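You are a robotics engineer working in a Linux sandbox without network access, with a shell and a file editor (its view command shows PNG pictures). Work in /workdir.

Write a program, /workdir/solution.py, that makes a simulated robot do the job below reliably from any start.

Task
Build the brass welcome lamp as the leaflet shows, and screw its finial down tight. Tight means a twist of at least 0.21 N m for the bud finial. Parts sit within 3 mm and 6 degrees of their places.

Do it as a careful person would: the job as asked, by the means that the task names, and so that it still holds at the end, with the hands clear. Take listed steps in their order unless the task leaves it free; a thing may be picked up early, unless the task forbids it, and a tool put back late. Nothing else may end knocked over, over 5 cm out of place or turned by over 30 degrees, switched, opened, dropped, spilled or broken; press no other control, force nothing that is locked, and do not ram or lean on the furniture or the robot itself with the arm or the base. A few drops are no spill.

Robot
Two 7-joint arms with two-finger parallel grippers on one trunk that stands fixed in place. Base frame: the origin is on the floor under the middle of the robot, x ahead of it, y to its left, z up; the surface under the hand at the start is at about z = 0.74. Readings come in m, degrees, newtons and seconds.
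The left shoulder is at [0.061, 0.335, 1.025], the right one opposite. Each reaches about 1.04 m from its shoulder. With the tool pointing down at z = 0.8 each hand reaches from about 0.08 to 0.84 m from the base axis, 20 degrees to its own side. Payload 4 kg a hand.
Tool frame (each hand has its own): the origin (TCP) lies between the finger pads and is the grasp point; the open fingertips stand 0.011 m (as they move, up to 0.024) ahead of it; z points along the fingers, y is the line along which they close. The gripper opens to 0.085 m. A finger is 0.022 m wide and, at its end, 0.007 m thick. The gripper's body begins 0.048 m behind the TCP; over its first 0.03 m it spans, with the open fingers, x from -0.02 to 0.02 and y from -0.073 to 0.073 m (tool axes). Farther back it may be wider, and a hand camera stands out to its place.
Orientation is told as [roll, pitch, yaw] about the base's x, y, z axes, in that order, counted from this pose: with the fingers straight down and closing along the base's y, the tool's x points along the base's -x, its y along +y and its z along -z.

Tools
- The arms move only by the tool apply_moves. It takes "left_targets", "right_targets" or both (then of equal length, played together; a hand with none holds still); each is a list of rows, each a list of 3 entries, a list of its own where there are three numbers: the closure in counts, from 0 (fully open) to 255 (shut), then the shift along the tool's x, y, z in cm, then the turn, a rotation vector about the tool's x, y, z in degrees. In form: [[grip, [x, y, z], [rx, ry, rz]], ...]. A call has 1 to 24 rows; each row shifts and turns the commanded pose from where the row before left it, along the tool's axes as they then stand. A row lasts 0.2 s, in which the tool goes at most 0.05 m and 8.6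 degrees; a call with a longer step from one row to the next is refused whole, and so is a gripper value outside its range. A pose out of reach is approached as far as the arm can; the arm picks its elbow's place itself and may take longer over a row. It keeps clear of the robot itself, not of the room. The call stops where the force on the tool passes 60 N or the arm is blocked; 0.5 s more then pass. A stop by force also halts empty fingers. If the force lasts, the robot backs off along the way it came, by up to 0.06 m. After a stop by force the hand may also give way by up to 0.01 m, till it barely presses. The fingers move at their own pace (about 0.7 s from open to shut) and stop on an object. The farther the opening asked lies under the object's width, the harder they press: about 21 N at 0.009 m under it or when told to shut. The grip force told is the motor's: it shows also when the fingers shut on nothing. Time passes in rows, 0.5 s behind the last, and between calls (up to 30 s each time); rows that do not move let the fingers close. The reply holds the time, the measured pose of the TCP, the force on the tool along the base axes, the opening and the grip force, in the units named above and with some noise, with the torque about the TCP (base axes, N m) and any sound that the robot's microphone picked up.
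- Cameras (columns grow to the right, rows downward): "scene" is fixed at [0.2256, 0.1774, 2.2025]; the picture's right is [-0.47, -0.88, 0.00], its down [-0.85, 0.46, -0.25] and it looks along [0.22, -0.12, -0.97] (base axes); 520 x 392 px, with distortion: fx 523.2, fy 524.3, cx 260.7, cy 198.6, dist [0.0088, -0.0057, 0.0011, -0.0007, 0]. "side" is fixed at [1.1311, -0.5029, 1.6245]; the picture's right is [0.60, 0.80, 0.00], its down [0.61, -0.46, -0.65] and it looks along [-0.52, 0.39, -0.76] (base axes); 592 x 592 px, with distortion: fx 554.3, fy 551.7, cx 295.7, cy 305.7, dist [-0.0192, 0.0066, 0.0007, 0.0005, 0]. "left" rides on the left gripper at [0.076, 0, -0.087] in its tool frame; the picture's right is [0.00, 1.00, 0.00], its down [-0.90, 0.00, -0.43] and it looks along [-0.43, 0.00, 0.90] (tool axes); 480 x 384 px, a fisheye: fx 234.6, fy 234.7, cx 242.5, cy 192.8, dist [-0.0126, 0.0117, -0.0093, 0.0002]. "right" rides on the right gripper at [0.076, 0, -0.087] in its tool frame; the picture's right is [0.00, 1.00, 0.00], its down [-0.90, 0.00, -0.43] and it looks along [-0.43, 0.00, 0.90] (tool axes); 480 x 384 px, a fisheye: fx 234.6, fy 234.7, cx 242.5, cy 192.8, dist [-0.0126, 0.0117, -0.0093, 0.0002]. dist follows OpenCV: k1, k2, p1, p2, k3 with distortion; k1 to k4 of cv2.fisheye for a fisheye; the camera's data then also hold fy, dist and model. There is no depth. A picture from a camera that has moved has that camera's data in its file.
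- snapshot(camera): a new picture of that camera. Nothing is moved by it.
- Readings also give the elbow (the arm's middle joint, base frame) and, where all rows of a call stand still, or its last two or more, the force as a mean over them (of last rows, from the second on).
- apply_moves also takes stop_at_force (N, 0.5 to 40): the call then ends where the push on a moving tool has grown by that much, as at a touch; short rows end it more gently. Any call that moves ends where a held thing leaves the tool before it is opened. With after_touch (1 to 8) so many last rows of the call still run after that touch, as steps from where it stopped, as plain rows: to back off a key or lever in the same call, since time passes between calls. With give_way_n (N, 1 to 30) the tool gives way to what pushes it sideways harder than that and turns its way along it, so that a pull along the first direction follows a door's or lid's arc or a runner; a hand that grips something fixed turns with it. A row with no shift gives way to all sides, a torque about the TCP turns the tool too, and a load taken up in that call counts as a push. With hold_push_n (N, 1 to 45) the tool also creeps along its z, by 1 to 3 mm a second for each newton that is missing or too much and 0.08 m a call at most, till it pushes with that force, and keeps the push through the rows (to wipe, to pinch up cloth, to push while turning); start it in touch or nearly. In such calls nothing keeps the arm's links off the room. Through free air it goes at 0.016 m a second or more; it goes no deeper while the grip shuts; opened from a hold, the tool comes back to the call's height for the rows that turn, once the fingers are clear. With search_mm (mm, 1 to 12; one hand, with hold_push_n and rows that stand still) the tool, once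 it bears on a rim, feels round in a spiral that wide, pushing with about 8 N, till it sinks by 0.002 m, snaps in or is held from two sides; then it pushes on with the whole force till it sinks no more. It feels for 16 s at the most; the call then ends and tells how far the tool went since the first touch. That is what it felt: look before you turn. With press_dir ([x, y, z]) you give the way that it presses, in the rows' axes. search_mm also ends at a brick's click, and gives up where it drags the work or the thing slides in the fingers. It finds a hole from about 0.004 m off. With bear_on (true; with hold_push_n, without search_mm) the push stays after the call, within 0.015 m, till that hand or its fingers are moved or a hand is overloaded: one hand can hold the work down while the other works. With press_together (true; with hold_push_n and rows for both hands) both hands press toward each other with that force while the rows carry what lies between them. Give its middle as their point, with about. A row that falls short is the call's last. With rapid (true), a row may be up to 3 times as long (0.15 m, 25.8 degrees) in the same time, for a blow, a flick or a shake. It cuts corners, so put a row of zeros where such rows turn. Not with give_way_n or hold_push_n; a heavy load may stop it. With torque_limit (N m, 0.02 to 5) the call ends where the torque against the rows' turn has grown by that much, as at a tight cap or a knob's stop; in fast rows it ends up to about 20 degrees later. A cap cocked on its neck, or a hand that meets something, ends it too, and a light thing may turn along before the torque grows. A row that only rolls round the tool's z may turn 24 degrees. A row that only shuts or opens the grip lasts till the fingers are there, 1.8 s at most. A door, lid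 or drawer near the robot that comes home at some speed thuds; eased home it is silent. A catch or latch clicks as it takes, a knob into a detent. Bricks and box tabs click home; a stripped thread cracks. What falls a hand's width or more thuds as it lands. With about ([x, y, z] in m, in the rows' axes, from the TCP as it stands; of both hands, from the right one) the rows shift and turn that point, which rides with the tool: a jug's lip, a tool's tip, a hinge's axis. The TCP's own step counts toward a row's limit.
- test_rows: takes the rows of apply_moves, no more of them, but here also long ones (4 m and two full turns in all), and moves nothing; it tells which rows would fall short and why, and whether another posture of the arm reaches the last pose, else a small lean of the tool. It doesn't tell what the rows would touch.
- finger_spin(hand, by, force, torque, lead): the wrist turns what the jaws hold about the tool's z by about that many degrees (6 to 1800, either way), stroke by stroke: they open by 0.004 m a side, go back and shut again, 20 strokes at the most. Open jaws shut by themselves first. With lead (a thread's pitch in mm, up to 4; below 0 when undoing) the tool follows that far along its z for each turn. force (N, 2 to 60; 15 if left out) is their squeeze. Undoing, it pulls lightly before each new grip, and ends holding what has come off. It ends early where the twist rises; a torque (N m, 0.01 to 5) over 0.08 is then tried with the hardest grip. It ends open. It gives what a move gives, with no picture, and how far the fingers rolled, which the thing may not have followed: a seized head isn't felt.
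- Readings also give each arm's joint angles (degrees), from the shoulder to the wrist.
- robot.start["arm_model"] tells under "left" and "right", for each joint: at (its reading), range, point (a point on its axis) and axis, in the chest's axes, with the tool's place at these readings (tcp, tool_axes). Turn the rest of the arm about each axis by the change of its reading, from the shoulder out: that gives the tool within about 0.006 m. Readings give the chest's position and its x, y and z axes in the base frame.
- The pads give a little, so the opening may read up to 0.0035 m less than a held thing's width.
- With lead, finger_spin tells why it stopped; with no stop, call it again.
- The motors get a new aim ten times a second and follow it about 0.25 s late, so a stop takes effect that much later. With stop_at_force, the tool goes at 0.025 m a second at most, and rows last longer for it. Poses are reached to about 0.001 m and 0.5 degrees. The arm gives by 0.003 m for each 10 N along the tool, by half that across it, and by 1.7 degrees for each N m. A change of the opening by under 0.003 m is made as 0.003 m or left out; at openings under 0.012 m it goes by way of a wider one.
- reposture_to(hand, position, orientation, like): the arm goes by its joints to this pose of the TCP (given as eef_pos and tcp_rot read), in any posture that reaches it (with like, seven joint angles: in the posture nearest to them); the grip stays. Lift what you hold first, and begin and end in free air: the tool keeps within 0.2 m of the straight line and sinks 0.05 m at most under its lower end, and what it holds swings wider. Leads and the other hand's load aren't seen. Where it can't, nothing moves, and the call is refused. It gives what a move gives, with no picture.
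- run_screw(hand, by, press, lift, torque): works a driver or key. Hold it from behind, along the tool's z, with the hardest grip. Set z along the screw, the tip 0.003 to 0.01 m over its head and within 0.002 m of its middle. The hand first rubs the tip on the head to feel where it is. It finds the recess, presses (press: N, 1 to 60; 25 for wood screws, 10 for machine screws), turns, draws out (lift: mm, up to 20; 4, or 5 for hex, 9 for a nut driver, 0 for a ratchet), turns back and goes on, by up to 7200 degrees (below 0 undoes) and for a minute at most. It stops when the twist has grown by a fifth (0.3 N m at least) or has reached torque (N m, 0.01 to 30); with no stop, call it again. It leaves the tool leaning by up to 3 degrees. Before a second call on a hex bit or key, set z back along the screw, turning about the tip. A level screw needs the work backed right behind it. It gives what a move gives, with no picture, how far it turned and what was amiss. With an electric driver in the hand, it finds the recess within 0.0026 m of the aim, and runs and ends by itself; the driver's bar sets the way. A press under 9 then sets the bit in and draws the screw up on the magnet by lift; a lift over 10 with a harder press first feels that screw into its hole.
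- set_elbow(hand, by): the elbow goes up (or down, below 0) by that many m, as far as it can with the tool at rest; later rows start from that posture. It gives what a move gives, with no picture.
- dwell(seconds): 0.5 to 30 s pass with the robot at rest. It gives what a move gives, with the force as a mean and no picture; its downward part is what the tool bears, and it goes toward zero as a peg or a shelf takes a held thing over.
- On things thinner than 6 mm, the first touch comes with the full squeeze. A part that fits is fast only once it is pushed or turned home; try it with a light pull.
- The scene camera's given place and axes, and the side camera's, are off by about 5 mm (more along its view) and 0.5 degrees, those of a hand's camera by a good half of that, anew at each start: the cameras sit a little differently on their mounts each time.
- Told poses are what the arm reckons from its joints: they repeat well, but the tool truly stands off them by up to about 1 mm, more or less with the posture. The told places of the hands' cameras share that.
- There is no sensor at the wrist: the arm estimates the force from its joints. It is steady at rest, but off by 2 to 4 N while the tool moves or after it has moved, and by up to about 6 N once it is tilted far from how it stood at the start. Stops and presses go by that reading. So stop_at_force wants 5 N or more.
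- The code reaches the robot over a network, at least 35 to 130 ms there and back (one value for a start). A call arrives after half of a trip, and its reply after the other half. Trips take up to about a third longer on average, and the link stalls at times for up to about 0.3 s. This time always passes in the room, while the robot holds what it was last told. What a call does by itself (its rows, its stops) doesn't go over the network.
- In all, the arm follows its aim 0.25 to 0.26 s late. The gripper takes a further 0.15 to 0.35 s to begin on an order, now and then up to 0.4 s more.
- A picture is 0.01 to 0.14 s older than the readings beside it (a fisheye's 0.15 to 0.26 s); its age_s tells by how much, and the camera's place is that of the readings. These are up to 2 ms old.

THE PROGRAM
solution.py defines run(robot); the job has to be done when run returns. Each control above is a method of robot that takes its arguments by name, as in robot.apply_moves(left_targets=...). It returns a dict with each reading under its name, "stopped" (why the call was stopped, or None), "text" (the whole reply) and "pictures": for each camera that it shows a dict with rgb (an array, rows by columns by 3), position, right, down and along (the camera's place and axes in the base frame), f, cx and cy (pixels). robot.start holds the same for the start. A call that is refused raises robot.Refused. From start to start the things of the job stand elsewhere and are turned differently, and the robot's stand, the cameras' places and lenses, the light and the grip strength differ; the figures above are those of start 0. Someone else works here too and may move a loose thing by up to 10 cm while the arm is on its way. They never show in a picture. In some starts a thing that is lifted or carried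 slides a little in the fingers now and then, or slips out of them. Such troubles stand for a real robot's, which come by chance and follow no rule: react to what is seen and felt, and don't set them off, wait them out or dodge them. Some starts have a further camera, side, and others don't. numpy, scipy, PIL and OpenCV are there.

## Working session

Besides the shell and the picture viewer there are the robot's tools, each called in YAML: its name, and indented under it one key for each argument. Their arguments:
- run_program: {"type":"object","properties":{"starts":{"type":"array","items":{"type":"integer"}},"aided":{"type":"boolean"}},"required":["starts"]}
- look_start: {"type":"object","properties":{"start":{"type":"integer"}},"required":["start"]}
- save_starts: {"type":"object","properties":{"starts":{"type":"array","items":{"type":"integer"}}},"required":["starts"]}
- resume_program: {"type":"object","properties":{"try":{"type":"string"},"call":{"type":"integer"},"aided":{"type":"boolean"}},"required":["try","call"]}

Start 0 reads:
time: 0.0
left_eef_pos: [0.4485, 0.1021, 1.064]
left_tcp_rot: [0.0, 0.0, -0.1]
left_ft_force: [0.0, 0.0, 0.0]
left_moment: [0.0, 0.0, 0.0]
left_width: 0.0853
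left_gripper_force: 0.0
left_joint angles: [11.6, 21.8, -28.1, 78.7, 10.2, 81.9, 140.7]
left_elbow: [0.2121, 0.3048, 1.4159]
right_eef_pos: [0.4966, -0.3584, 1.071]
right_tcp_rot: [0.0, -0.1, 0.0]
right_ft_force: [0.0, 0.0, 0.0]
right_moment: [0.0, 0.0, 0.0]
right_width: 0.0853
right_gripper_force: 0.0
right_joint angles: [39.6, 27.3, 69.8, 82.5, -25.5, 87.6, -151.0]
right_elbow: [0.2191, -0.211, 1.3959]
chest position: [0.0001, 0.0, 1.0249]
chest axes: [[1.0, -0.0002, 0.0], [0.0002, 1.0, 0.0], [0.0, 0.0, 1.0]]
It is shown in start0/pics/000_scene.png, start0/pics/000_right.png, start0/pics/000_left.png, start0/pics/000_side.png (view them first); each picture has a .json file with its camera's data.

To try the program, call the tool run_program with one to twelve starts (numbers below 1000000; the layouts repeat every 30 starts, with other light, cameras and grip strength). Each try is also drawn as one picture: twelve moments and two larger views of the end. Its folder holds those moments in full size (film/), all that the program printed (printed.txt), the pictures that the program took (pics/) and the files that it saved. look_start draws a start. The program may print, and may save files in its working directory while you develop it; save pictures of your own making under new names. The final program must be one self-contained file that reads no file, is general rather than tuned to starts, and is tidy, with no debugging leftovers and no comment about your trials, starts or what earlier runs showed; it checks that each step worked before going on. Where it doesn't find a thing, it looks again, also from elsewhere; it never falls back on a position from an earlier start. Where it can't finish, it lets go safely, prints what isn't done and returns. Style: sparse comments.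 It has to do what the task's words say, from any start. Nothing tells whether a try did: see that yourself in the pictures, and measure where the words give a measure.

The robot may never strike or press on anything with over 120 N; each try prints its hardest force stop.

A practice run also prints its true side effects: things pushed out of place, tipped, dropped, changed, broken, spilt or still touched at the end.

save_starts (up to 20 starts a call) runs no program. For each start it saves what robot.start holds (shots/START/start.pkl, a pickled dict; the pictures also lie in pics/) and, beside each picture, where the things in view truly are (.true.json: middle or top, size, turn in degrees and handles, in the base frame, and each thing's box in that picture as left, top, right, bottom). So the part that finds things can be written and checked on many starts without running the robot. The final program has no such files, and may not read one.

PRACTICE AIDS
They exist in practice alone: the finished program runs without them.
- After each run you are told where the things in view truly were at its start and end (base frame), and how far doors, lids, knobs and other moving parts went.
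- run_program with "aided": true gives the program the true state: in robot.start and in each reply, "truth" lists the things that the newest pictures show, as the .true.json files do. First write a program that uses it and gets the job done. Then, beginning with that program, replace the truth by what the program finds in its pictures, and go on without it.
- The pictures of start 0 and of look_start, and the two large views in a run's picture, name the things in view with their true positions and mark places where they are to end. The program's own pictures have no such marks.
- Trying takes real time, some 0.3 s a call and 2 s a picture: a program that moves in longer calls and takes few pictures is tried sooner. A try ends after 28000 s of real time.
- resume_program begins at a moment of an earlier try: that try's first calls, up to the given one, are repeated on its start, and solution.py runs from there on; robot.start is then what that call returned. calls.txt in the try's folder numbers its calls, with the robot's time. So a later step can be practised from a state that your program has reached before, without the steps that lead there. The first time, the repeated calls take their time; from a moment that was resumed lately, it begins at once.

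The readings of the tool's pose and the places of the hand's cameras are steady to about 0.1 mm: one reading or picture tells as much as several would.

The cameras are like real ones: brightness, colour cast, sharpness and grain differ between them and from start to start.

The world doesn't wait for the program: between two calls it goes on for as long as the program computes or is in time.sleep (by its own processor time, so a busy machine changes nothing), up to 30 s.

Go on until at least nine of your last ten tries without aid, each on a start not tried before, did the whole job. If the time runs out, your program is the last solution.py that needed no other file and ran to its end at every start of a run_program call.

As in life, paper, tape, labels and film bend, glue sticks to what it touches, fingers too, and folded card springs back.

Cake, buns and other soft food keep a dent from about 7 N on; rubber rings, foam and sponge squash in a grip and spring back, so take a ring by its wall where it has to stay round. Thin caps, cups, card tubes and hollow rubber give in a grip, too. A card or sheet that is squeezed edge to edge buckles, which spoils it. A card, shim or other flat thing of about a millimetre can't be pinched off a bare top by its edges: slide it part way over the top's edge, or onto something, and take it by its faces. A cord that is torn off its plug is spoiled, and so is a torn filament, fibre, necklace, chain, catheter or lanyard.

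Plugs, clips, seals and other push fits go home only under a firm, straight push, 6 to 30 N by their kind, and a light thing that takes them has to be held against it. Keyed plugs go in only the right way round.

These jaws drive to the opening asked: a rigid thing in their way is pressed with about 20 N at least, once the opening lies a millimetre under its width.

```bash
cd /workdir; ls -laR . | head -100; cat start0/pics/*.json; nproc; free -g; python3 -V; pip list 2>/dev/null
```

```text
.:
total 16
drwxr-xr-x  4 agent agent 4096 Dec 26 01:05 .
drwxr-xr-x 22 root  root  4096 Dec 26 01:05 ..
drwxr-xr-x  2 agent agent 4096 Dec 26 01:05 pics
drwxr-xr-x  3 agent agent 4096 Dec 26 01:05 start0

./pics:
total 8
drwxr-xr-x 2 agent agent 4096 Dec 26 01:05 .
drwxr-xr-x 4 agent agent 4096 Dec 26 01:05 ..

./start0:
total 12
drwxr-xr-x 3 agent agent 4096 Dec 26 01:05 .
drwxr-xr-x 4 agent agent 4096 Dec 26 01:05 ..
drwxr-xr-x 2 agent agent 4096 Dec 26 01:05 pics

./start0/pics:
total 1344
drwxr-xr-x 2 agent agent   4096 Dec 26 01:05 .
drwxr-xr-x 3 agent agent   4096 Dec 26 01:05 ..
-rw-r--r-- 1 agent agent    272 Jan  1  1970 000_left.json
-rw-r--r-- 1 agent agent 287701 Jan  1  1970 000_left.png
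-rw-r--r-- 1 agent agent    274 Jan  1  1970 000_right.json
-rw-r--r-- 1 agent agent 256552 Jan  1  1970 000_right.png
-rw-r--r-- 1 agent agent    277 Jan  1  1970 000_scene.json
-rw-r--r-- 1 agent agent 319677 Jan  1  1970 000_scene.png
-rw-r--r-- 1 agent agent    276 Jan  1  1970 000_side.json
-rw-r--r-- 1 agent agent 477118 Jan  1  1970 000_side.png
{"position": [0.3716, 0.1013, 1.1509], "right": [0.0021, 1.0, 0.0003], "down": [0.9032, -0.002, 0.4293], "along": [0.4293, -0.0006, -0.9032], "f": 234.6, "cx": 242.5, "cy": 192.8, "fy": 234.7, "dist": [-0.0126, 0.0117, -0.0093, 0.0002], "model": "fisheye", "age_s": 0.176}{"position": [0.4203, -0.3582, 1.1577], "right": [0.0017, 1.0, 0.0004], "down": [0.9025, -0.0016, 0.4308], "along": [0.4308, -0.0004, -0.9025], "f": 234.6, "cx": 242.5, "cy": 192.8, "fy": 234.7, "dist": [-0.0126, 0.0117, -0.0093, 0.0002], "model": "fisheye", "age_s": 0.211}{"position": [0.2256, 0.1774, 2.2025], "right": [-0.4731, -0.881, 0.0], "down": [-0.8522, 0.4577, -0.2534], "along": [0.2232, -0.1199, -0.9674], "f": 523.2, "cx": 260.7, "cy": 198.6, "fy": 524.3, "dist": [0.0088, -0.0057, 0.0011, -0.0007, 0], "model": "radial", "age_s": 0.023}{"position": [1.1311, -0.5029, 1.6245], "right": [0.5998, 0.8001, 0.0], "down": [0.6106, -0.4577, -0.6462], "along": [-0.5171, 0.3876, -0.7631], "f": 554.3, "cx": 295.7, "cy": 305.7, "fy": 551.7, "dist": [-0.0192, 0.0066, 0.0007, 0.0005, 0], "model": "radial", "age_s": 0.031}2
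               total        used        free      shared  buff/cache   available
Mem:               3           0           3           0           0           3
Swap:              0           0           0
Python 3.13.15
```

View /workdir/start0/pics/000_scene.png

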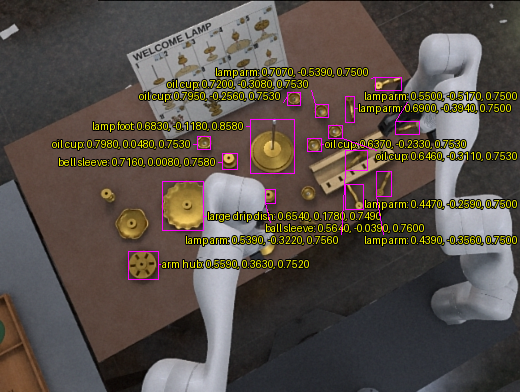

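View /workdir/start0/pics/000_side.png

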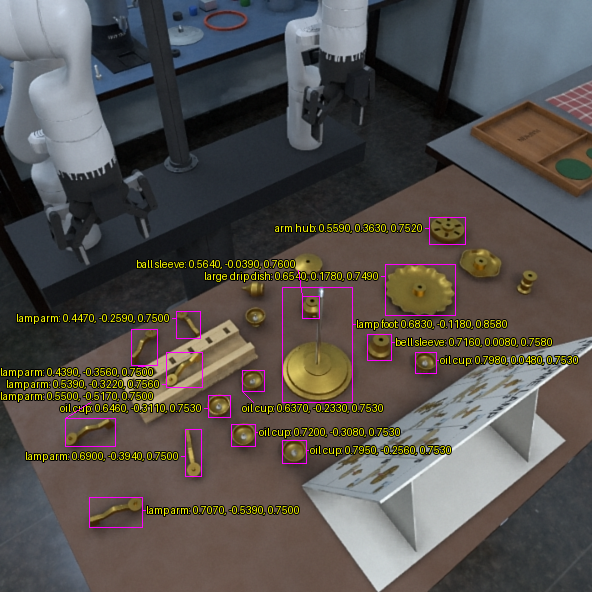

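View /workdir/start0/pics/000_left.png

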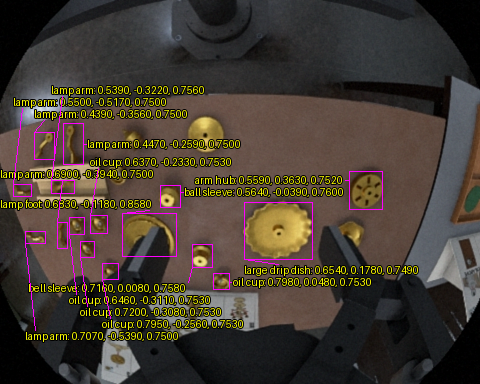

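View /workdir/start0/pics/000_right.png

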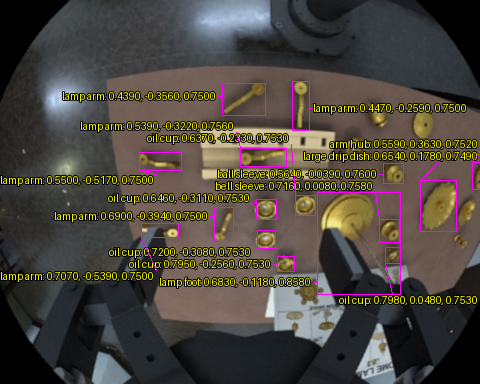

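save_starts:
  starts: [0,1,2,3,4,5,6,7,8,9,10,11,12,13,14,15,16,17,18,19]

```text
shots/0: start.pkl, pics/000_scene.true.json, pics/000_right.true.json, pics/000_left.true.json, pics/000_side.true.json
shots/1: start.pkl, pics/000_scene.true.json, pics/000_right.true.json, pics/000_left.true.json, pics/000_side.true.json
shots/2: start.pkl, pics/000_scene.true.json, pics/000_right.true.json, pics/000_left.true.json, pics/000_side.true.json
shots/3: start.pkl, pics/000_scene.true.json, pics/000_right.true.json, pics/000_left.true.json, pics/000_side.true.json
shots/4: start.pkl, pics/000_scene.true.json, pics/000_right.true.json, pics/000_left.true.json, pics/000_side.true.json
shots/5: start.pkl, pics/000_scene.true.json, pics/000_right.true.json, pics/000_left.true.json, pics/000_side.true.json
shots/6: start.pkl, pics/000_scene.true.json, pics/000_right.true.json, pics/000_left.true.json, pics/000_side.true.json
shots/7: start.pkl, pics/000_scene.true.json, pics/000_right.true.json, pics/000_left.true.json, pics/000_side.true.json
shots/8: start.pkl, pics/000_scene.true.json, pics/000_right.true.json, pics/000_left.true.json, pics/000_side.true.json
shots/9: start.pkl, pics/000_scene.true.json, pics/000_right.true.json, pics/000_left.true.json, pics/000_side.true.json
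shots/10: start.pkl, pics/000_scene.true.json, pics/000_right.true.json, pics/000_left.true.json, pics/000_side.true.json
shots/11: start.pkl, pics/000_scene.true.json, pics/000_right.true.json, pics/000_left.true.json, pics/000_side.true.json
shots/12: start.pkl, pics/000_scene.true.json, pics/000_right.true.json, pics/000_left.true.json, pics/000_side.true.json
shots/13: start.pkl, pics/000_scene.true.json, pics/000_right.true.json, pics/000_left.true.json, pics/000_side.true.json
shots/14: start.pkl, pics/000_scene.true.json, pics/000_right.true.json, pics/000_left.true.json, pics/000_side.true.json
shots/15: start.pkl, pics/000_scene.true.json, pics/000_right.true.json, pics/000_left.true.json, pics/000_side.true.json
shots/16: start.pkl, pics/000_scene.true.json, pics/000_right.true.json, pics/000_left.true.json, pics/000_side.true.json
shots/17: start.pkl, pics/000_scene.true.json, pics/000_right.true.json, pics/000_left.true.json, pics/000_side.true.json
shots/18: start.pkl, pics/000_scene.true.json, pics/000_right.true.json, pics/000_left.true.json, pics/000_side.true.json
shots/19: start.pkl, pics/000_scene.true.json, pics/000_right.true.json, pics/000_left.true.json, pics/000_side.true.json
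```

save_starts:
  starts: [20,21,22,23,24,25,26,27,28,29]

```text
shots/20: start.pkl, pics/000_scene.true.json, pics/000_right.true.json, pics/000_left.true.json, pics/000_side.true.json
shots/21: start.pkl, pics/000_scene.true.json, pics/000_right.true.json, pics/000_left.true.json, pics/000_side.true.json
shots/22: start.pkl, pics/000_scene.true.json, pics/000_right.true.json, pics/000_left.true.json, pics/000_side.true.json
shots/23: start.pkl, pics/000_scene.true.json, pics/000_right.true.json, pics/000_left.true.json, pics/000_side.true.json
shots/24: start.pkl, pics/000_scene.true.json, pics/000_right.true.json, pics/000_left.true.json, pics/000_side.true.json
shots/25: start.pkl, pics/000_scene.true.json, pics/000_right.true.json, pics/000_left.true.json, pics/000_side.true.json
shots/26: start.pkl, pics/000_scene.true.json, pics/000_right.true.json, pics/000_left.true.json, pics/000_side.true.json
shots/27: start.pkl, pics/000_scene.true.json, pics/000_right.true.json, pics/000_left.true.json, pics/000_side.true.json
shots/28: start.pkl, pics/000_scene.true.json, pics/000_right.true.json, pics/000_left.true.json, pics/000_side.true.json
shots/29: start.pkl, pics/000_scene.true.json, pics/000_right.true.json, pics/000_left.true.json, pics/000_side.true.json
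```

```bash
cd /workdir; cat shots/0/pics/000_side.true.json; echo; python3 -c "
import pickle
s=pickle.load(open('shots/0/start.pkl','rb'))
for k,v in s.items():
    if k=='pictures':
        for c,p in v.items(): print(c,{a:(b if a!='rgb' else b.shape) for a,b in p.items()})
    else: print(k,repr(v))
"
```

```text
{"time_s": 0.0, "things": [{"name": "lamp foot", "centre": [0.683, -0.118, 0.858], "size": [0.132, 0.132, 0.236], "yaw": 89.0, "tilt": 0, "foot_top_z": [0.74, 0.976], "box": [282, 287, 352, 402]}, {"name": "bell sleeve", "centre": [0.716, 0.008, 0.758], "size": [0.046, 0.044, 0.035], "yaw": 82.0, "tilt": 0, "foot_top_z": [0.74, 0.775], "box": [367, 334, 391, 360]}, {"name": "large drip dish", "centre": [0.654, 0.178, 0.749], "size": [0.142, 0.142, 0.018], "yaw": -70.0, "tilt": 0, "foot_top_z": [0.74, 0.758], "box": [385, 264, 455, 315]}, {"name": "ball sleeve", "centre": [0.564, -0.039, 0.76], "size": [0.039, 0.037, 0.04], "yaw": -37.0, "tilt": 0, "foot_top_z": [0.74, 0.78], "box": [302, 296, 319, 318]}, {"name": "arm hub", "centre": [0.559, 0.363, 0.752], "size": [0.078, 0.078, 0.025], "yaw": -52.0, "tilt": 0, "foot_top_z": [0.74, 0.765], "box": [429, 217, 465, 244]}, {"name": "lamp arm", "centre": [0.447, -0.259, 0.75], "size": [0.08, 0.022, 0.038], "yaw": 179.0, "tilt": 16, "foot_top_z": [0.721, 0.78], "box": [176, 311, 200, 338]}, {"name": "oil cup", "centre": [0.798, 0.048, 0.753], "size": [0.039, 0.037, 0.026], "yaw": -26.0, "tilt": 0, "foot_top_z": [0.74, 0.766], "box": [415, 352, 436, 373]}, {"name": "lamp arm", "centre": [0.69, -0.394, 0.75], "size": [0.08, 0.022, 0.038], "yaw": -22.0, "tilt": 16, "foot_top_z": [0.721, 0.78], "box": [185, 429, 201, 476]}, {"name": "oil cup", "centre": [0.637, -0.233, 0.753], "size": [0.039, 0.037, 0.026], "yaw": 130.0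, "tilt": 0, "foot_top_z": [0.74, 0.766], "box": [242, 370, 264, 391]}, {"name": "lamp arm", "centre": [0.439, -0.356, 0.75], "size": [0.08, 0.022, 0.038], "yaw": 125.0, "tilt": 16, "foot_top_z": [0.721, 0.78], "box": [131, 329, 157, 365]}, {"name": "oil cup", "centre": [0.646, -0.311, 0.753], "size": [0.039, 0.037, 0.026], "yaw": -49.0, "tilt": 0, "foot_top_z": [0.74, 0.766], "box": [208, 395, 230, 417]}, {"name": "lamp arm", "centre": [0.55, -0.517, 0.75], "size": [0.08, 0.022, 0.038], "yaw": -101.0, "tilt": 16, "foot_top_z": [0.721, 0.78], "box": [65, 418, 115, 446]}, {"name": "oil cup", "centre": [0.72, -0.308, 0.753], "size": [0.039, 0.037, 0.026], "yaw": -68.0, "tilt": 0, "foot_top_z": [0.74, 0.766], "box": [231, 424, 255, 446]}, {"name": "lamp arm", "centre": [0.539, -0.322, 0.756], "size": [0.08, 0.022, 0.038], "yaw": -77.0, "tilt": 16, "foot_top_z": [0.727, 0.786], "box": [166, 352, 202, 387]}, {"name": "oil cup", "centre": [0.795, -0.256, 0.753], "size": [0.039, 0.037, 0.026], "yaw": 114.0, "tilt": 0, "foot_top_z": [0.74, 0.766], "box": [282, 440, 306, 463]}, {"name": "lamp arm", "centre": [0.707, -0.539, 0.75], "size": [0.08, 0.022, 0.038], "yaw": 78.0, "tilt": 16, "foot_top_z": [0.721, 0.78], "box": [89, 497, 142, 527]}]}
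stopped None
text 'time: 0.0\nleft_eef_pos: [0.4485, 0.1021, 1.064]\nleft_tcp_rot: [0.0, 0.0, -0.1]\nleft_ft_force: [0.0, 0.0, 0.0]\nleft_moment: [0.0, 0.0, 0.0]\nleft_width: 0.0853\nleft_gripper_force: 0.0\nleft_joint angles: [11.6, 21.8, -28.1, 78.7, 10.2, 81.9, 140.7]\nleft_elbow: [0.2121, 0.3048, 1.4159]\nright_eef_pos: [0.4966, -0.3584, 1.071]\nright_tcp_rot: [0.0, -0.1, 0.0]\nright_ft_force: [0.0, 0.0, 0.0]\nright_moment: [0.0, 0.0, 0.0]\nright_width: 0.0853\nright_gripper_force: 0.0\nright_joint angles: [39.6, 27.3, 69.8, 82.5, -25.5, 87.6, -151.0]\nright_elbow: [0.2191, -0.211, 1.3959]\nchest position: [0.0001, 0.0, 1.0249]\nchest axes: [[1.0, -0.0002, 0.0], [0.0002, 1.0, 0.0], [0.0, 0.0, 1.0]]'
time 0.0
left_eef_pos [0.4485, 0.1021, 1.064]
left_tcp_rot [0.0, 0.0, -0.1]
left_ft_force [0.0, 0.0, 0.0]
left_moment [0.0, 0.0, 0.0]
left_width 0.0853
left_gripper_force 0.0
left_joint angles [11.6, 21.8, -28.1, 78.7, 10.2, 81.9, 140.7]
left_elbow [0.2121, 0.3048, 1.4159]
right_eef_pos [0.4966, -0.3584, 1.071]
right_tcp_rot [0.0, -0.1, 0.0]
right_ft_force [0.0, 0.0, 0.0]
right_moment [0.0, 0.0, 0.0]
right_width 0.0853
right_gripper_force 0.0
right_joint angles [39.6, 27.3, 69.8, 82.5, -25.5, 87.6, -151.0]
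right_elbow [0.2191, -0.211, 1.3959]
chest position [0.0001, 0.0, 1.0249]
chest axes [[1.0, -0.0002, 0.0], [0.0002, 1.0, 0.0], [0.0, 0.0, 1.0]]
scene {'position': array([0.2256, 0.1774, 2.2025]), 'right': array([-0.4731, -0.881 ,  0.    ]), 'down': array([-0.8522,  0.4577, -0.2534]), 'along': array([ 0.2232, -0.1199, -0.9674]), 'f': 523.2, 'cx': 260.7, 'cy': 198.6, 'fy': 524.3, 'dist': array([ 0.0088, -0.0057,  0.0011, -0.0007,  0.    ]), 'model': 'radial', 'age_s': 0.023, 'rgb': (392, 520, 3)}
right {'position': array([ 0.4203, -0.3582,  1.1577]), 'right': array([1.7e-03, 1.0e+00, 4.0e-04]), 'down': array([ 0.9025, -0.0016,  0.4308]), 'along': array([ 4.308e-01, -4.000e-04, -9.025e-01]), 'f': 234.6, 'cx': 242.5, 'cy': 192.8, 'fy': 234.7, 'dist': array([-0.0126,  0.0117, -0.0093,  0.0002]), 'model': 'fisheye', 'age_s': 0.211, 'rgb': (384, 480, 3)}
left {'position': array([0.3716, 0.1013, 1.1509]), 'right': array([2.1e-03, 1.0e+00, 3.0e-04]), 'down': array([ 0.9032, -0.002 ,  0.4293]), 'along': array([ 4.293e-01, -6.000e-04, -9.032e-01]), 'f': 234.6, 'cx': 242.5, 'cy': 192.8, 'fy': 234.7, 'dist': array([-0.0126,  0.0117, -0.0093,  0.0002]), 'model': 'fisheye', 'age_s': 0.176, 'rgb': (384, 480, 3)}
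side {'position': array([ 1.1311, -0.5029,  1.6245]), 'right': array([0.5998, 0.8001, 0.    ]), 'down': array([ 0.6106, -0.4577, -0.6462]), 'along': array([-0.5171,  0.3876, -0.7631]), 'f': 554.3, 'cx': 295.7, 'cy': 305.7, 'fy': 551.7, 'dist': array([-0.0192,  0.0066,  0.0007,  0.0005,  0.    ]), 'model': 'radial', 'age_s': 0.031, 'rgb': (592, 592, 3)}
arm_model {'left': {'at': [11.63, 21.84, -28.06, 78.7, 10.17, 81.95, 140.65], 'range': [[-175.0, 175.0], [-126.0, 126.0], [-175.0, 175.0], [2.0, 145.0], [-175.0, 175.0], [-117.0, 117.0], [-175.0, 175.0]], 'point': [[0.06, 0.33, -0.1284], [0.0611, 0.3353, 0.0], [0.139, 0.3257, 0.1953], [0.2119, 0.305, 0.3917], [0.3675, 0.1691, 0.3636], [0.4484, 0.1024, 0.3487], [0.4483, 0.1022, 0.1813]], 'axis': [[0.0, 0.0, -1.0], [0.2016, 0.9795, 0.0], [0.3645, -0.075, 0.9282], [0.6055, 0.7764, -0.175], [0.7652, -0.6284, -0.1402], [0.6346, 0.7728, -0.0002], [-0.0002, -0.0001, -1.0]], 'slides': [False, False, False, False, False, False, False], 'tcp': [0.4483, 0.1022, 0.0392], 'tool_axes': [[-1.0, 0.0008, 0.0002], [0.0008, 1.0, -0.0001], [-0.0002, -0.0001, -1.0]]}, 'right': {'at': [39.57, 27.25, 69.76, 82.51, -25.52, 87.55, -150.98], 'range': [[-175.0, 175.0], [-126.0, 126.0], [-175.0, 175.0], [2.0, 145.0], [-175.0, 175.0], [-117.0, 117.0], [-175.0, 175.0]], 'point': [[0.06, -0.33, -0.1284], [0.0634, -0.3341, 0.0], [0.1418, -0.2777, 0.187], [0.2187, -0.2112, 0.3713], [0.4035, -0.3072, 0.36], [0.4961, -0.3584, 0.3556], [0.4965, -0.3583, 0.1882]], 'axis': [[0.0, 0.0, 1.0], [-0.637, 0.7709, 0.0], [-0.353, -0.2917, -0.889], [0.4227, 0.7979, -0.4297], [-0.8736, 0.4849, 0.0412], [0.4854, 0.8743, 0.0008], [-0.0017, 0.0, 1.0]], 'slides': [False, False, False, False, False, False, False], 'tcp': [0.4967, -0.3583, 0.0461], 'tool_axes': [[-1.0, 0.0004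, -0.0017], [0.0004, 1.0, 0.0], [0.0017, 0.0, -1.0]]}}
```

```bash
cd /workdir; mkdir -p v; cat > mont.py <<'E'
import sys, cv2, numpy as np
def mont(files, out, cols, scale=1.0, labels=None):
    ims=[cv2.imread(f) if isinstance(f,str) else f for f in files]
    ims=[cv2.resize(i,None,fx=scale,fy=scale,interpolation=cv2.INTER_CUBIC if scale>=1 else cv2.INTER_AREA) for i in ims]
    h=max(i.shape[0] for i in ims); w=max(i.shape[1] for i in ims)
    rows=(len(ims)+cols-1)//cols
    M=np.zeros((rows*h,cols*w,3),np.uint8)
    for k,i in enumerate(ims):
        r,c=divmod(k,cols); M[r*h:r*h+i.shape[0],c*w:c*w+i.shape[1]]=i
        l=labels[k] if labels else (files[k][-28:] if isinstance(files[k],str) else '')
        cv2.putText(M,str(l),(c*w+3,r*h+14),0,0.45,(0,255,255),1)
    cv2.imwrite(out,M)
if __name__=='__main__':
    mont(sys.argv[4:],sys.argv[1],int(sys.argv[2]),float(sys.argv[3]))
E
python3 mont.py v/a.png 3 1 shots/{0..8}/pics/000_scene.png; python3 mont.py v/b.png 1 2.5 shots/0/pics/000_scene.png;  python3 mont.py v/c.png 1 2.2 shots/0/pics/000_side.png; ls shots/*/pics/000_side.png | wc -l
```

```text
30
```

View /workdir/v/a.png

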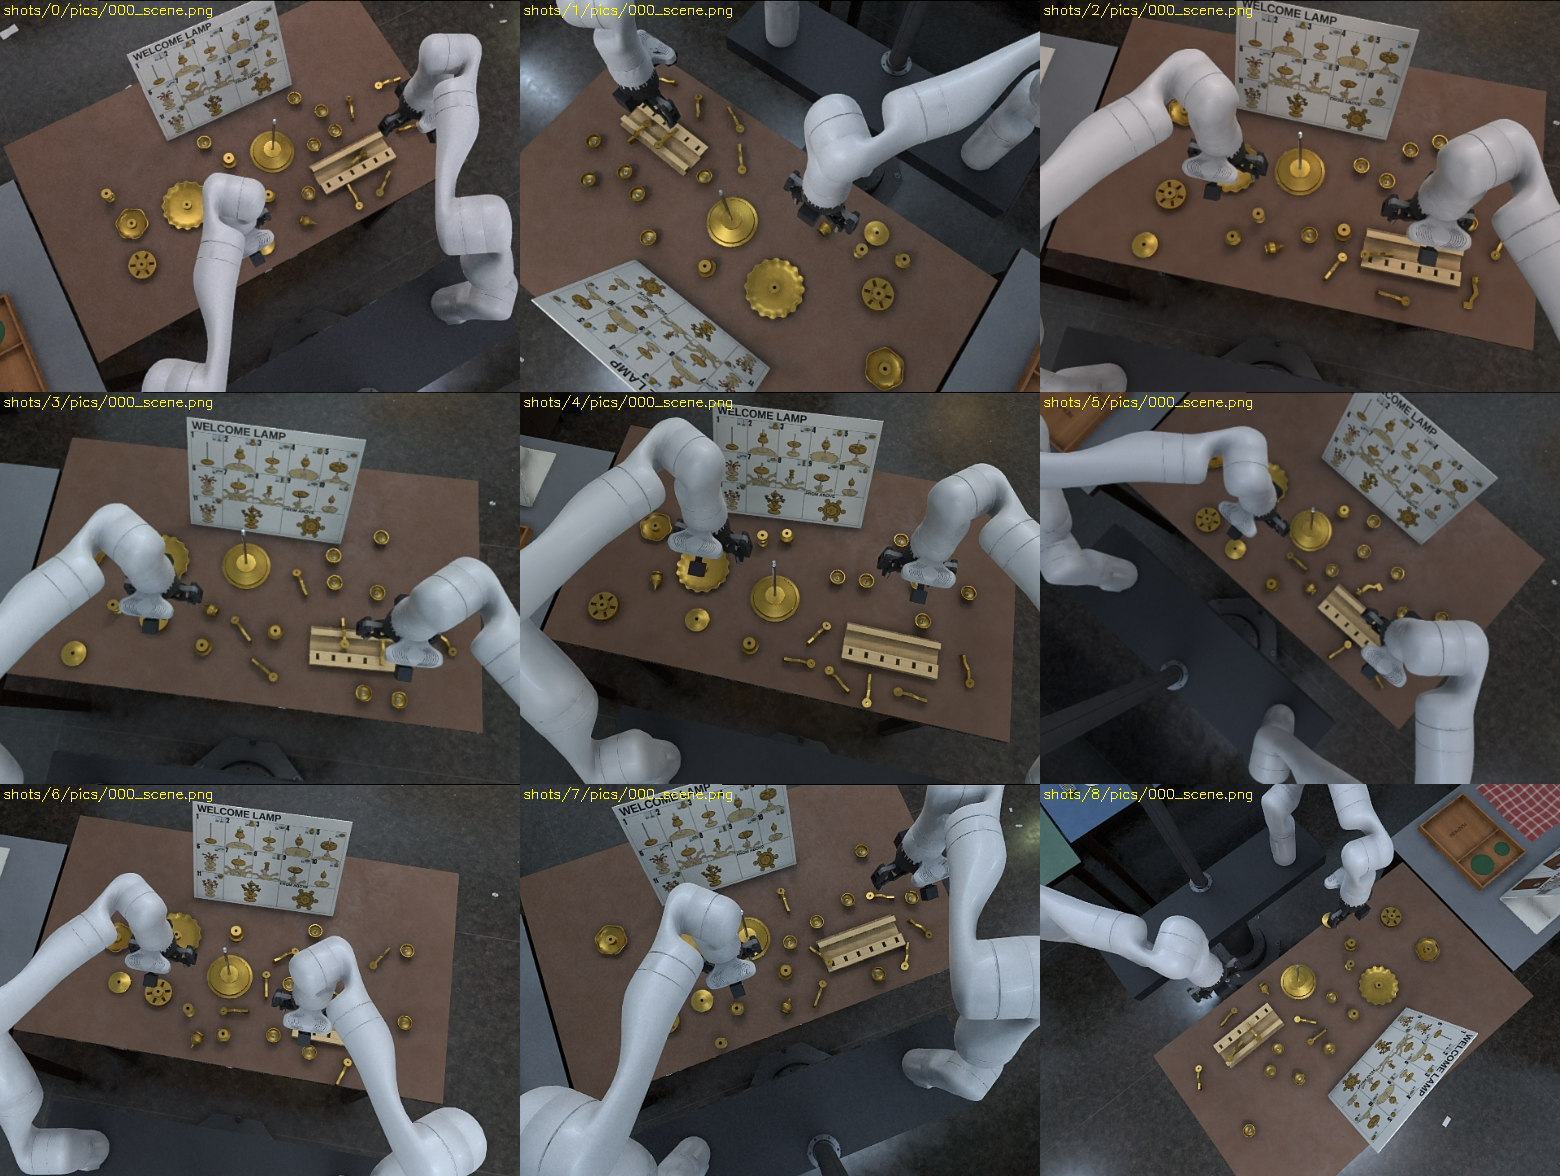

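View /workdir/v/c.png

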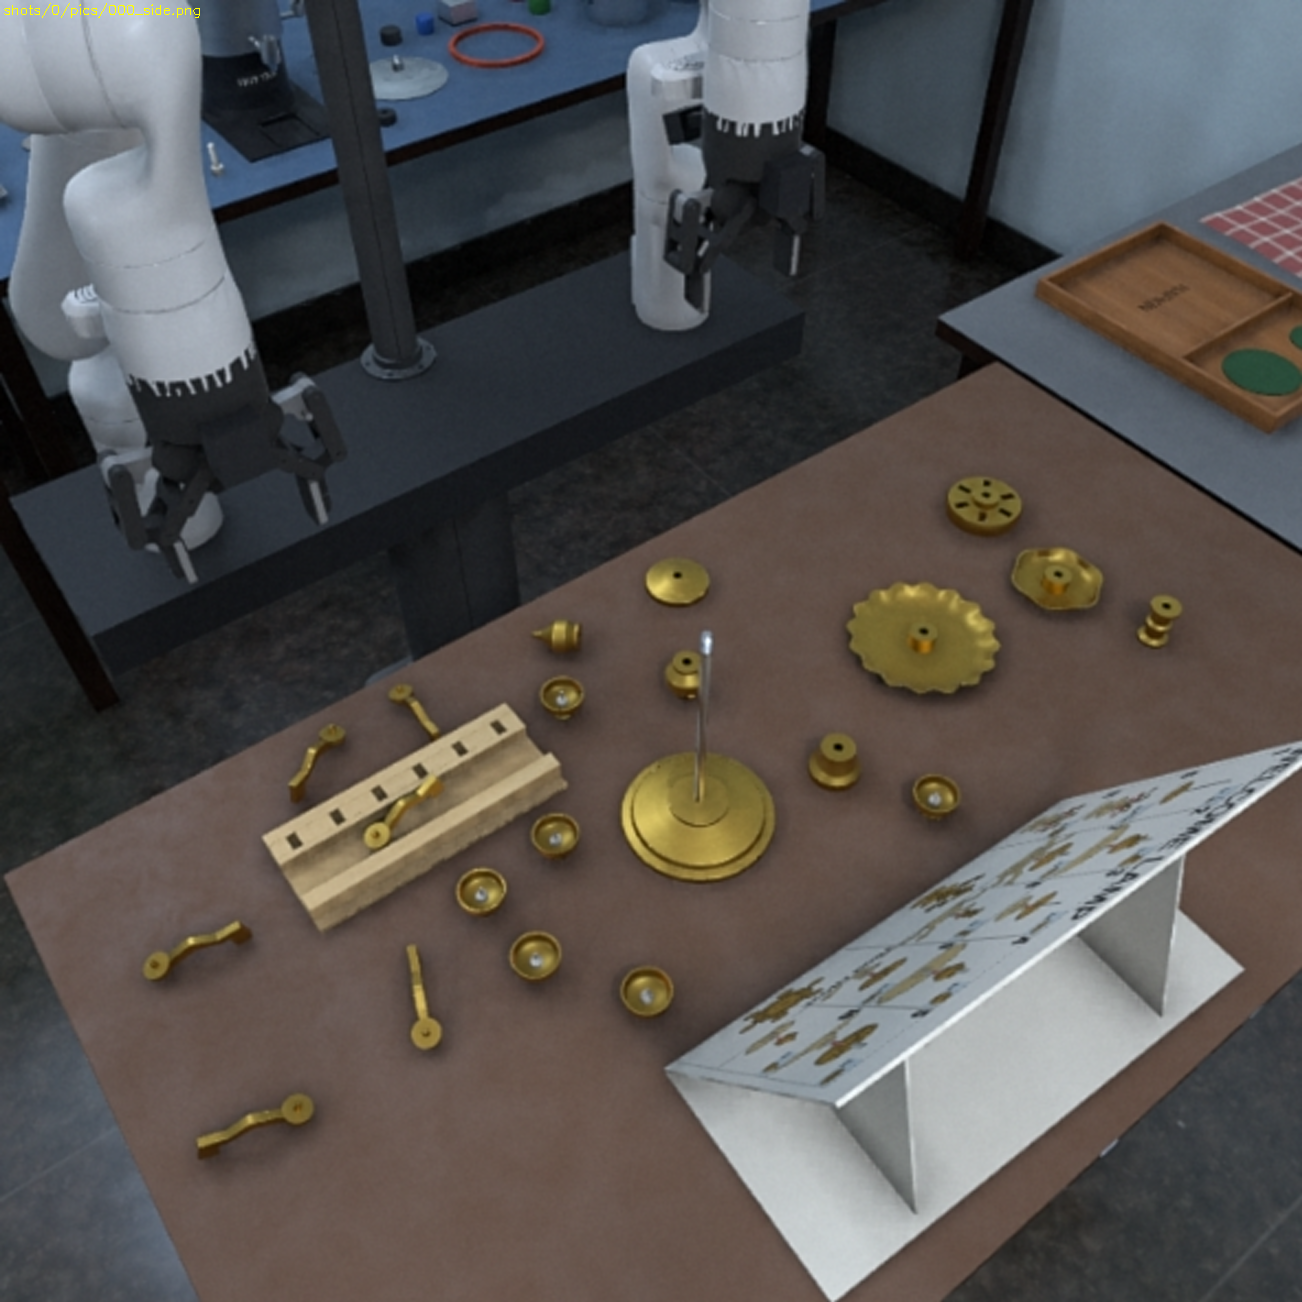

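```bash
cd /workdir; cat > truth.py <<'E'
import json,glob,numpy as np
def truth(s):
    out=[]
    for f in sorted(glob.glob(f'shots/{s}/pics/*.true.json')):
        for t in json.load(open(f))['things']:
            if not any(o['name']==t['name'] and o['centre']==t['centre'] for o in out): out.append(t)
    return out
E
python3 -c "
from truth import *
from collections import Counter,defaultdict
D=defaultdict(list)
for s in range(30):
    T=truth(s)
    print(s,len(T),dict(Counter(t['name'] for t in T)))
    for t in T: D[t['name']].append(t)
for n,L in D.items():
    c=np.array([t['centre'] for t in L])
    print(n,len(L),c.min(0),c.max(0),Counter((tuple(t['size']),t['tilt'],t['centre'][2]) for t in L), set(k for t in L for k in t))
"
```

```text
0 16 {'lamp foot': 1, 'bell sleeve': 1, 'large drip dish': 1, 'ball sleeve': 1, 'arm hub': 1, 'lamp arm': 6, 'oil cup': 5}
1 16 {'lamp foot': 1, 'bell sleeve': 1, 'large drip dish': 1, 'ball sleeve': 1, 'arm hub': 1, 'lamp arm': 6, 'oil cup': 5}
2 16 {'lamp foot': 1, 'bell sleeve': 1, 'large drip dish': 1, 'ball sleeve': 1, 'arm hub': 1, 'lamp arm': 6, 'oil cup': 5}
3 16 {'lamp foot': 1, 'bell sleeve': 1, 'large drip dish': 1, 'ball sleeve': 1, 'arm hub': 1, 'lamp arm': 6, 'oil cup': 5}
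4 16 {'lamp foot': 1, 'bell sleeve': 1, 'large drip dish': 1, 'ball sleeve': 1, 'arm hub': 1, 'lamp arm': 6, 'oil cup': 5}
5 16 {'lamp foot': 1, 'bell sleeve': 1, 'large drip dish': 1, 'ball sleeve': 1, 'arm hub': 1, 'lamp arm': 6, 'oil cup': 5}
6 16 {'lamp foot': 1, 'bell sleeve': 1, 'large drip dish': 1, 'ball sleeve': 1, 'arm hub': 1, 'lamp arm': 6, 'oil cup': 5}
7 16 {'lamp foot': 1, 'bell sleeve': 1, 'large drip dish': 1, 'ball sleeve': 1, 'arm hub': 1, 'lamp arm': 6, 'oil cup': 5}
8 16 {'lamp foot': 1, 'bell sleeve': 1, 'large drip dish': 1, 'ball sleeve': 1, 'arm hub': 1, 'lamp arm': 6, 'oil cup': 5}
9 16 {'lamp foot': 1, 'bell sleeve': 1, 'large drip dish': 1, 'ball sleeve': 1, 'arm hub': 1, 'lamp arm': 6, 'oil cup': 5}
10 16 {'lamp foot': 1, 'bell sleeve': 1, 'large drip dish': 1, 'ball sleeve': 1, 'arm hub': 1, 'lamp arm': 6, 'oil cup': 5}
11 16 {'lamp foot': 1, 'bell sleeve': 1, 'large drip dish': 1, 'ball sleeve': 1, 'arm hub': 1, 'lamp arm': 6, 'oil cup': 5}
12 16 {'lamp foot': 1, 'bell sleeve': 1, 'large drip dish': 1, 'ball sleeve': 1, 'arm hub': 1, 'lamp arm': 6, 'oil cup': 5}
13 16 {'lamp foot': 1, 'bell sleeve': 1, 'large drip dish': 1, 'ball sleeve': 1, 'arm hub': 1, 'lamp arm': 6, 'oil cup': 5}
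14 16 {'lamp foot': 1, 'bell sleeve': 1, 'large drip dish': 1, 'ball sleeve': 1, 'arm hub': 1, 'lamp arm': 6, 'oil cup': 5}
15 16 {'lamp foot': 1, 'bell sleeve': 1, 'large drip dish': 1, 'ball sleeve': 1, 'arm hub': 1, 'lamp arm': 6, 'oil cup': 5}
16 16 {'lamp foot': 1, 'bell sleeve': 1, 'large drip dish': 1, 'ball sleeve': 1, 'arm hub': 1, 'lamp arm': 6, 'oil cup': 5}
17 16 {'lamp foot': 1, 'bell sleeve': 1, 'large drip dish': 1, 'ball sleeve': 1, 'arm hub': 1, 'lamp arm': 6, 'oil cup': 5}
18 16 {'lamp foot': 1, 'bell sleeve': 1, 'large drip dish': 1, 'ball sleeve': 1, 'arm hub': 1, 'lamp arm': 6, 'oil cup': 5}
19 16 {'lamp foot': 1, 'bell sleeve': 1, 'large drip dish': 1, 'ball sleeve': 1, 'arm hub': 1, 'lamp arm': 6, 'oil cup': 5}
20 16 {'lamp foot': 1, 'bell sleeve': 1, 'large drip dish': 1, 'ball sleeve': 1, 'arm hub': 1, 'lamp arm': 6, 'oil cup': 5}
21 16 {'lamp foot': 1, 'bell sleeve': 1, 'large drip dish': 1, 'ball sleeve': 1, 'arm hub': 1, 'lamp arm': 6, 'oil cup': 5}
22 16 {'lamp foot': 1, 'bell sleeve': 1, 'large drip dish': 1, 'ball sleeve': 1, 'arm hub': 1, 'lamp arm': 6, 'oil cup': 5}
23 16 {'lamp foot': 1, 'bell sleeve': 1, 'large drip dish': 1, 'ball sleeve': 1, 'arm hub': 1, 'lamp arm': 6, 'oil cup': 5}
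24 16 {'lamp foot': 1, 'bell sleeve': 1, 'large drip dish': 1, 'ball sleeve': 1, 'arm hub': 1, 'lamp arm': 6, 'oil cup': 5}
25 16 {'lamp foot': 1, 'bell sleeve': 1, 'large drip dish': 1, 'ball sleeve': 1, 'arm hub': 1, 'lamp arm': 6, 'oil cup': 5}
26 16 {'lamp foot': 1, 'bell sleeve': 1, 'large drip dish': 1, 'ball sleeve': 1, 'arm hub': 1, 'lamp arm': 6, 'oil cup': 5}
27 16 {'lamp foot': 1, 'bell sleeve': 1, 'large drip dish': 1, 'ball sleeve': 1, 'arm hub': 1, 'lamp arm': 6, 'oil cup': 5}
28 16 {'lamp foot': 1, 'bell sleeve': 1, 'large drip dish': 1, 'ball sleeve': 1, 'arm hub': 1, 'lamp arm': 6, 'oil cup': 5}
29 16 {'lamp foot': 1, 'bell sleeve': 1, 'large drip dish': 1, 'ball sleeve': 1, 'arm hub': 1, 'lamp arm': 6, 'oil cup': 5}
lamp foot 30 [ 0.472 -0.142  0.858] [0.744 0.159 0.858] Counter({((0.132, 0.132, 0.236), 0, 0.858): 30}) {'name', 'centre', 'size', 'box', 'tilt', 'yaw', 'foot_top_z'}
bell sleeve 30 [ 0.348 -0.134  0.758] [0.946 0.537 0.758] Counter({((0.046, 0.044, 0.035), 0, 0.758): 30}) {'name', 'centre', 'size', 'box', 'tilt', 'yaw', 'foot_top_z'}
large drip dish 30 [0.527 0.09  0.749] [0.785 0.37  0.749] Counter({((0.142, 0.142, 0.018), 0, 0.749): 30}) {'name', 'centre', 'size', 'box', 'tilt', 'yaw', 'foot_top_z'}
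ball sleeve 30 [ 0.348 -0.051  0.76 ] [0.812 0.459 0.76 ] Counter({((0.039, 0.037, 0.04), 0, 0.76): 30}) {'name', 'centre', 'size', 'box', 'tilt', 'yaw', 'foot_top_z'}
arm hub 30 [0.365 0.195 0.752] [0.65  0.593 0.752] Counter({((0.078, 0.078, 0.025), 0, 0.752): 30}) {'name', 'centre', 'size', 'box', 'tilt', 'yaw', 'foot_top_z'}
lamp arm 180 [ 0.323 -0.592  0.748] [0.87  0.187 0.765] Counter({((0.08, 0.022, 0.038), 16, 0.75): 151, ((0.08, 0.022, 0.038), 0, 0.765): 10, ((0.08, 0.022, 0.038), 90, 0.748): 3, ((0.08, 0.022, 0.038), 3, 0.761): 2, ((0.08, 0.022, 0.038), 1, 0.76): 2, ((0.08, 0.022, 0.038), 90, 0.754): 2, ((0.08, 0.022, 0.038), 23, 0.76): 2, ((0.08, 0.022, 0.038), 16, 0.756): 1, ((0.08, 0.022, 0.038), 4, 0.763): 1, ((0.08, 0.022, 0.038), 18, 0.752): 1, ((0.08, 0.022, 0.038), 2, 0.761): 1, ((0.08, 0.022, 0.038), 30, 0.758): 1, ((0.08, 0.022, 0.038), 5, 0.761): 1, ((0.08, 0.022, 0.038), 22, 0.754): 1, ((0.08, 0.022, 0.038), 6, 0.763): 1}) {'name', 'centre', 'size', 'box', 'tilt', 'yaw', 'foot_top_z'}
oil cup 150 [ 0.335 -0.56   0.753] [0.855 0.197 0.753] Counter({((0.039, 0.037, 0.026), 0, 0.753): 150}) {'name', 'centre', 'size', 'box', 'tilt', 'yaw', 'foot_top_z'}
```

look_start:
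  start: 4

```text
time: 0.0
left_eef_pos: [0.4732, 0.2658, 1.0545]
left_tcp_rot: [0.0, 0.0, -0.1]
left_ft_force: [0.0, 0.0, 0.0]
left_moment: [0.0, 0.0, 0.0]
left_width: 0.0853
left_gripper_force: 0.1
left_joint angles: [-31.2, 25.8, -61.0, 85.5, 22.6, 81.9, 149.5]
left_elbow: [0.208, 0.43, 1.4059]
right_eef_pos: [0.5288, -0.1279, 1.0058]
right_tcp_rot: [0.1, -0.1, -0.1]
right_ft_force: [0.0, 0.0, 0.0]
right_moment: [0.0, 0.0, 0.0]
right_width: 0.0853
right_gripper_force: 0.0
right_joint angles: [1.4, 34.5, -39.4, 74.1, 21.5, 78.6, 140.0]
right_elbow: [0.295, -0.331, 1.374]
chest position: [-0.0, -0.0001, 1.0246]
chest axes: [[1.0, -0.0002, 0.0], [0.0002, 1.0, 0.0], [0.0, 0.0, 1.0]]
pictures: runs/003_start4/pics/000_scene.png, runs/003_start4/pics/000_right.png, runs/003_start4/pics/000_left.png, runs/003_start4/pics/000_side.png
```

```bash
cd /workdir; python3 mont.py v/a.png 2 2 shots/{3,6,4,2}/pics/000_scene.png
```

```text
(no output)
```

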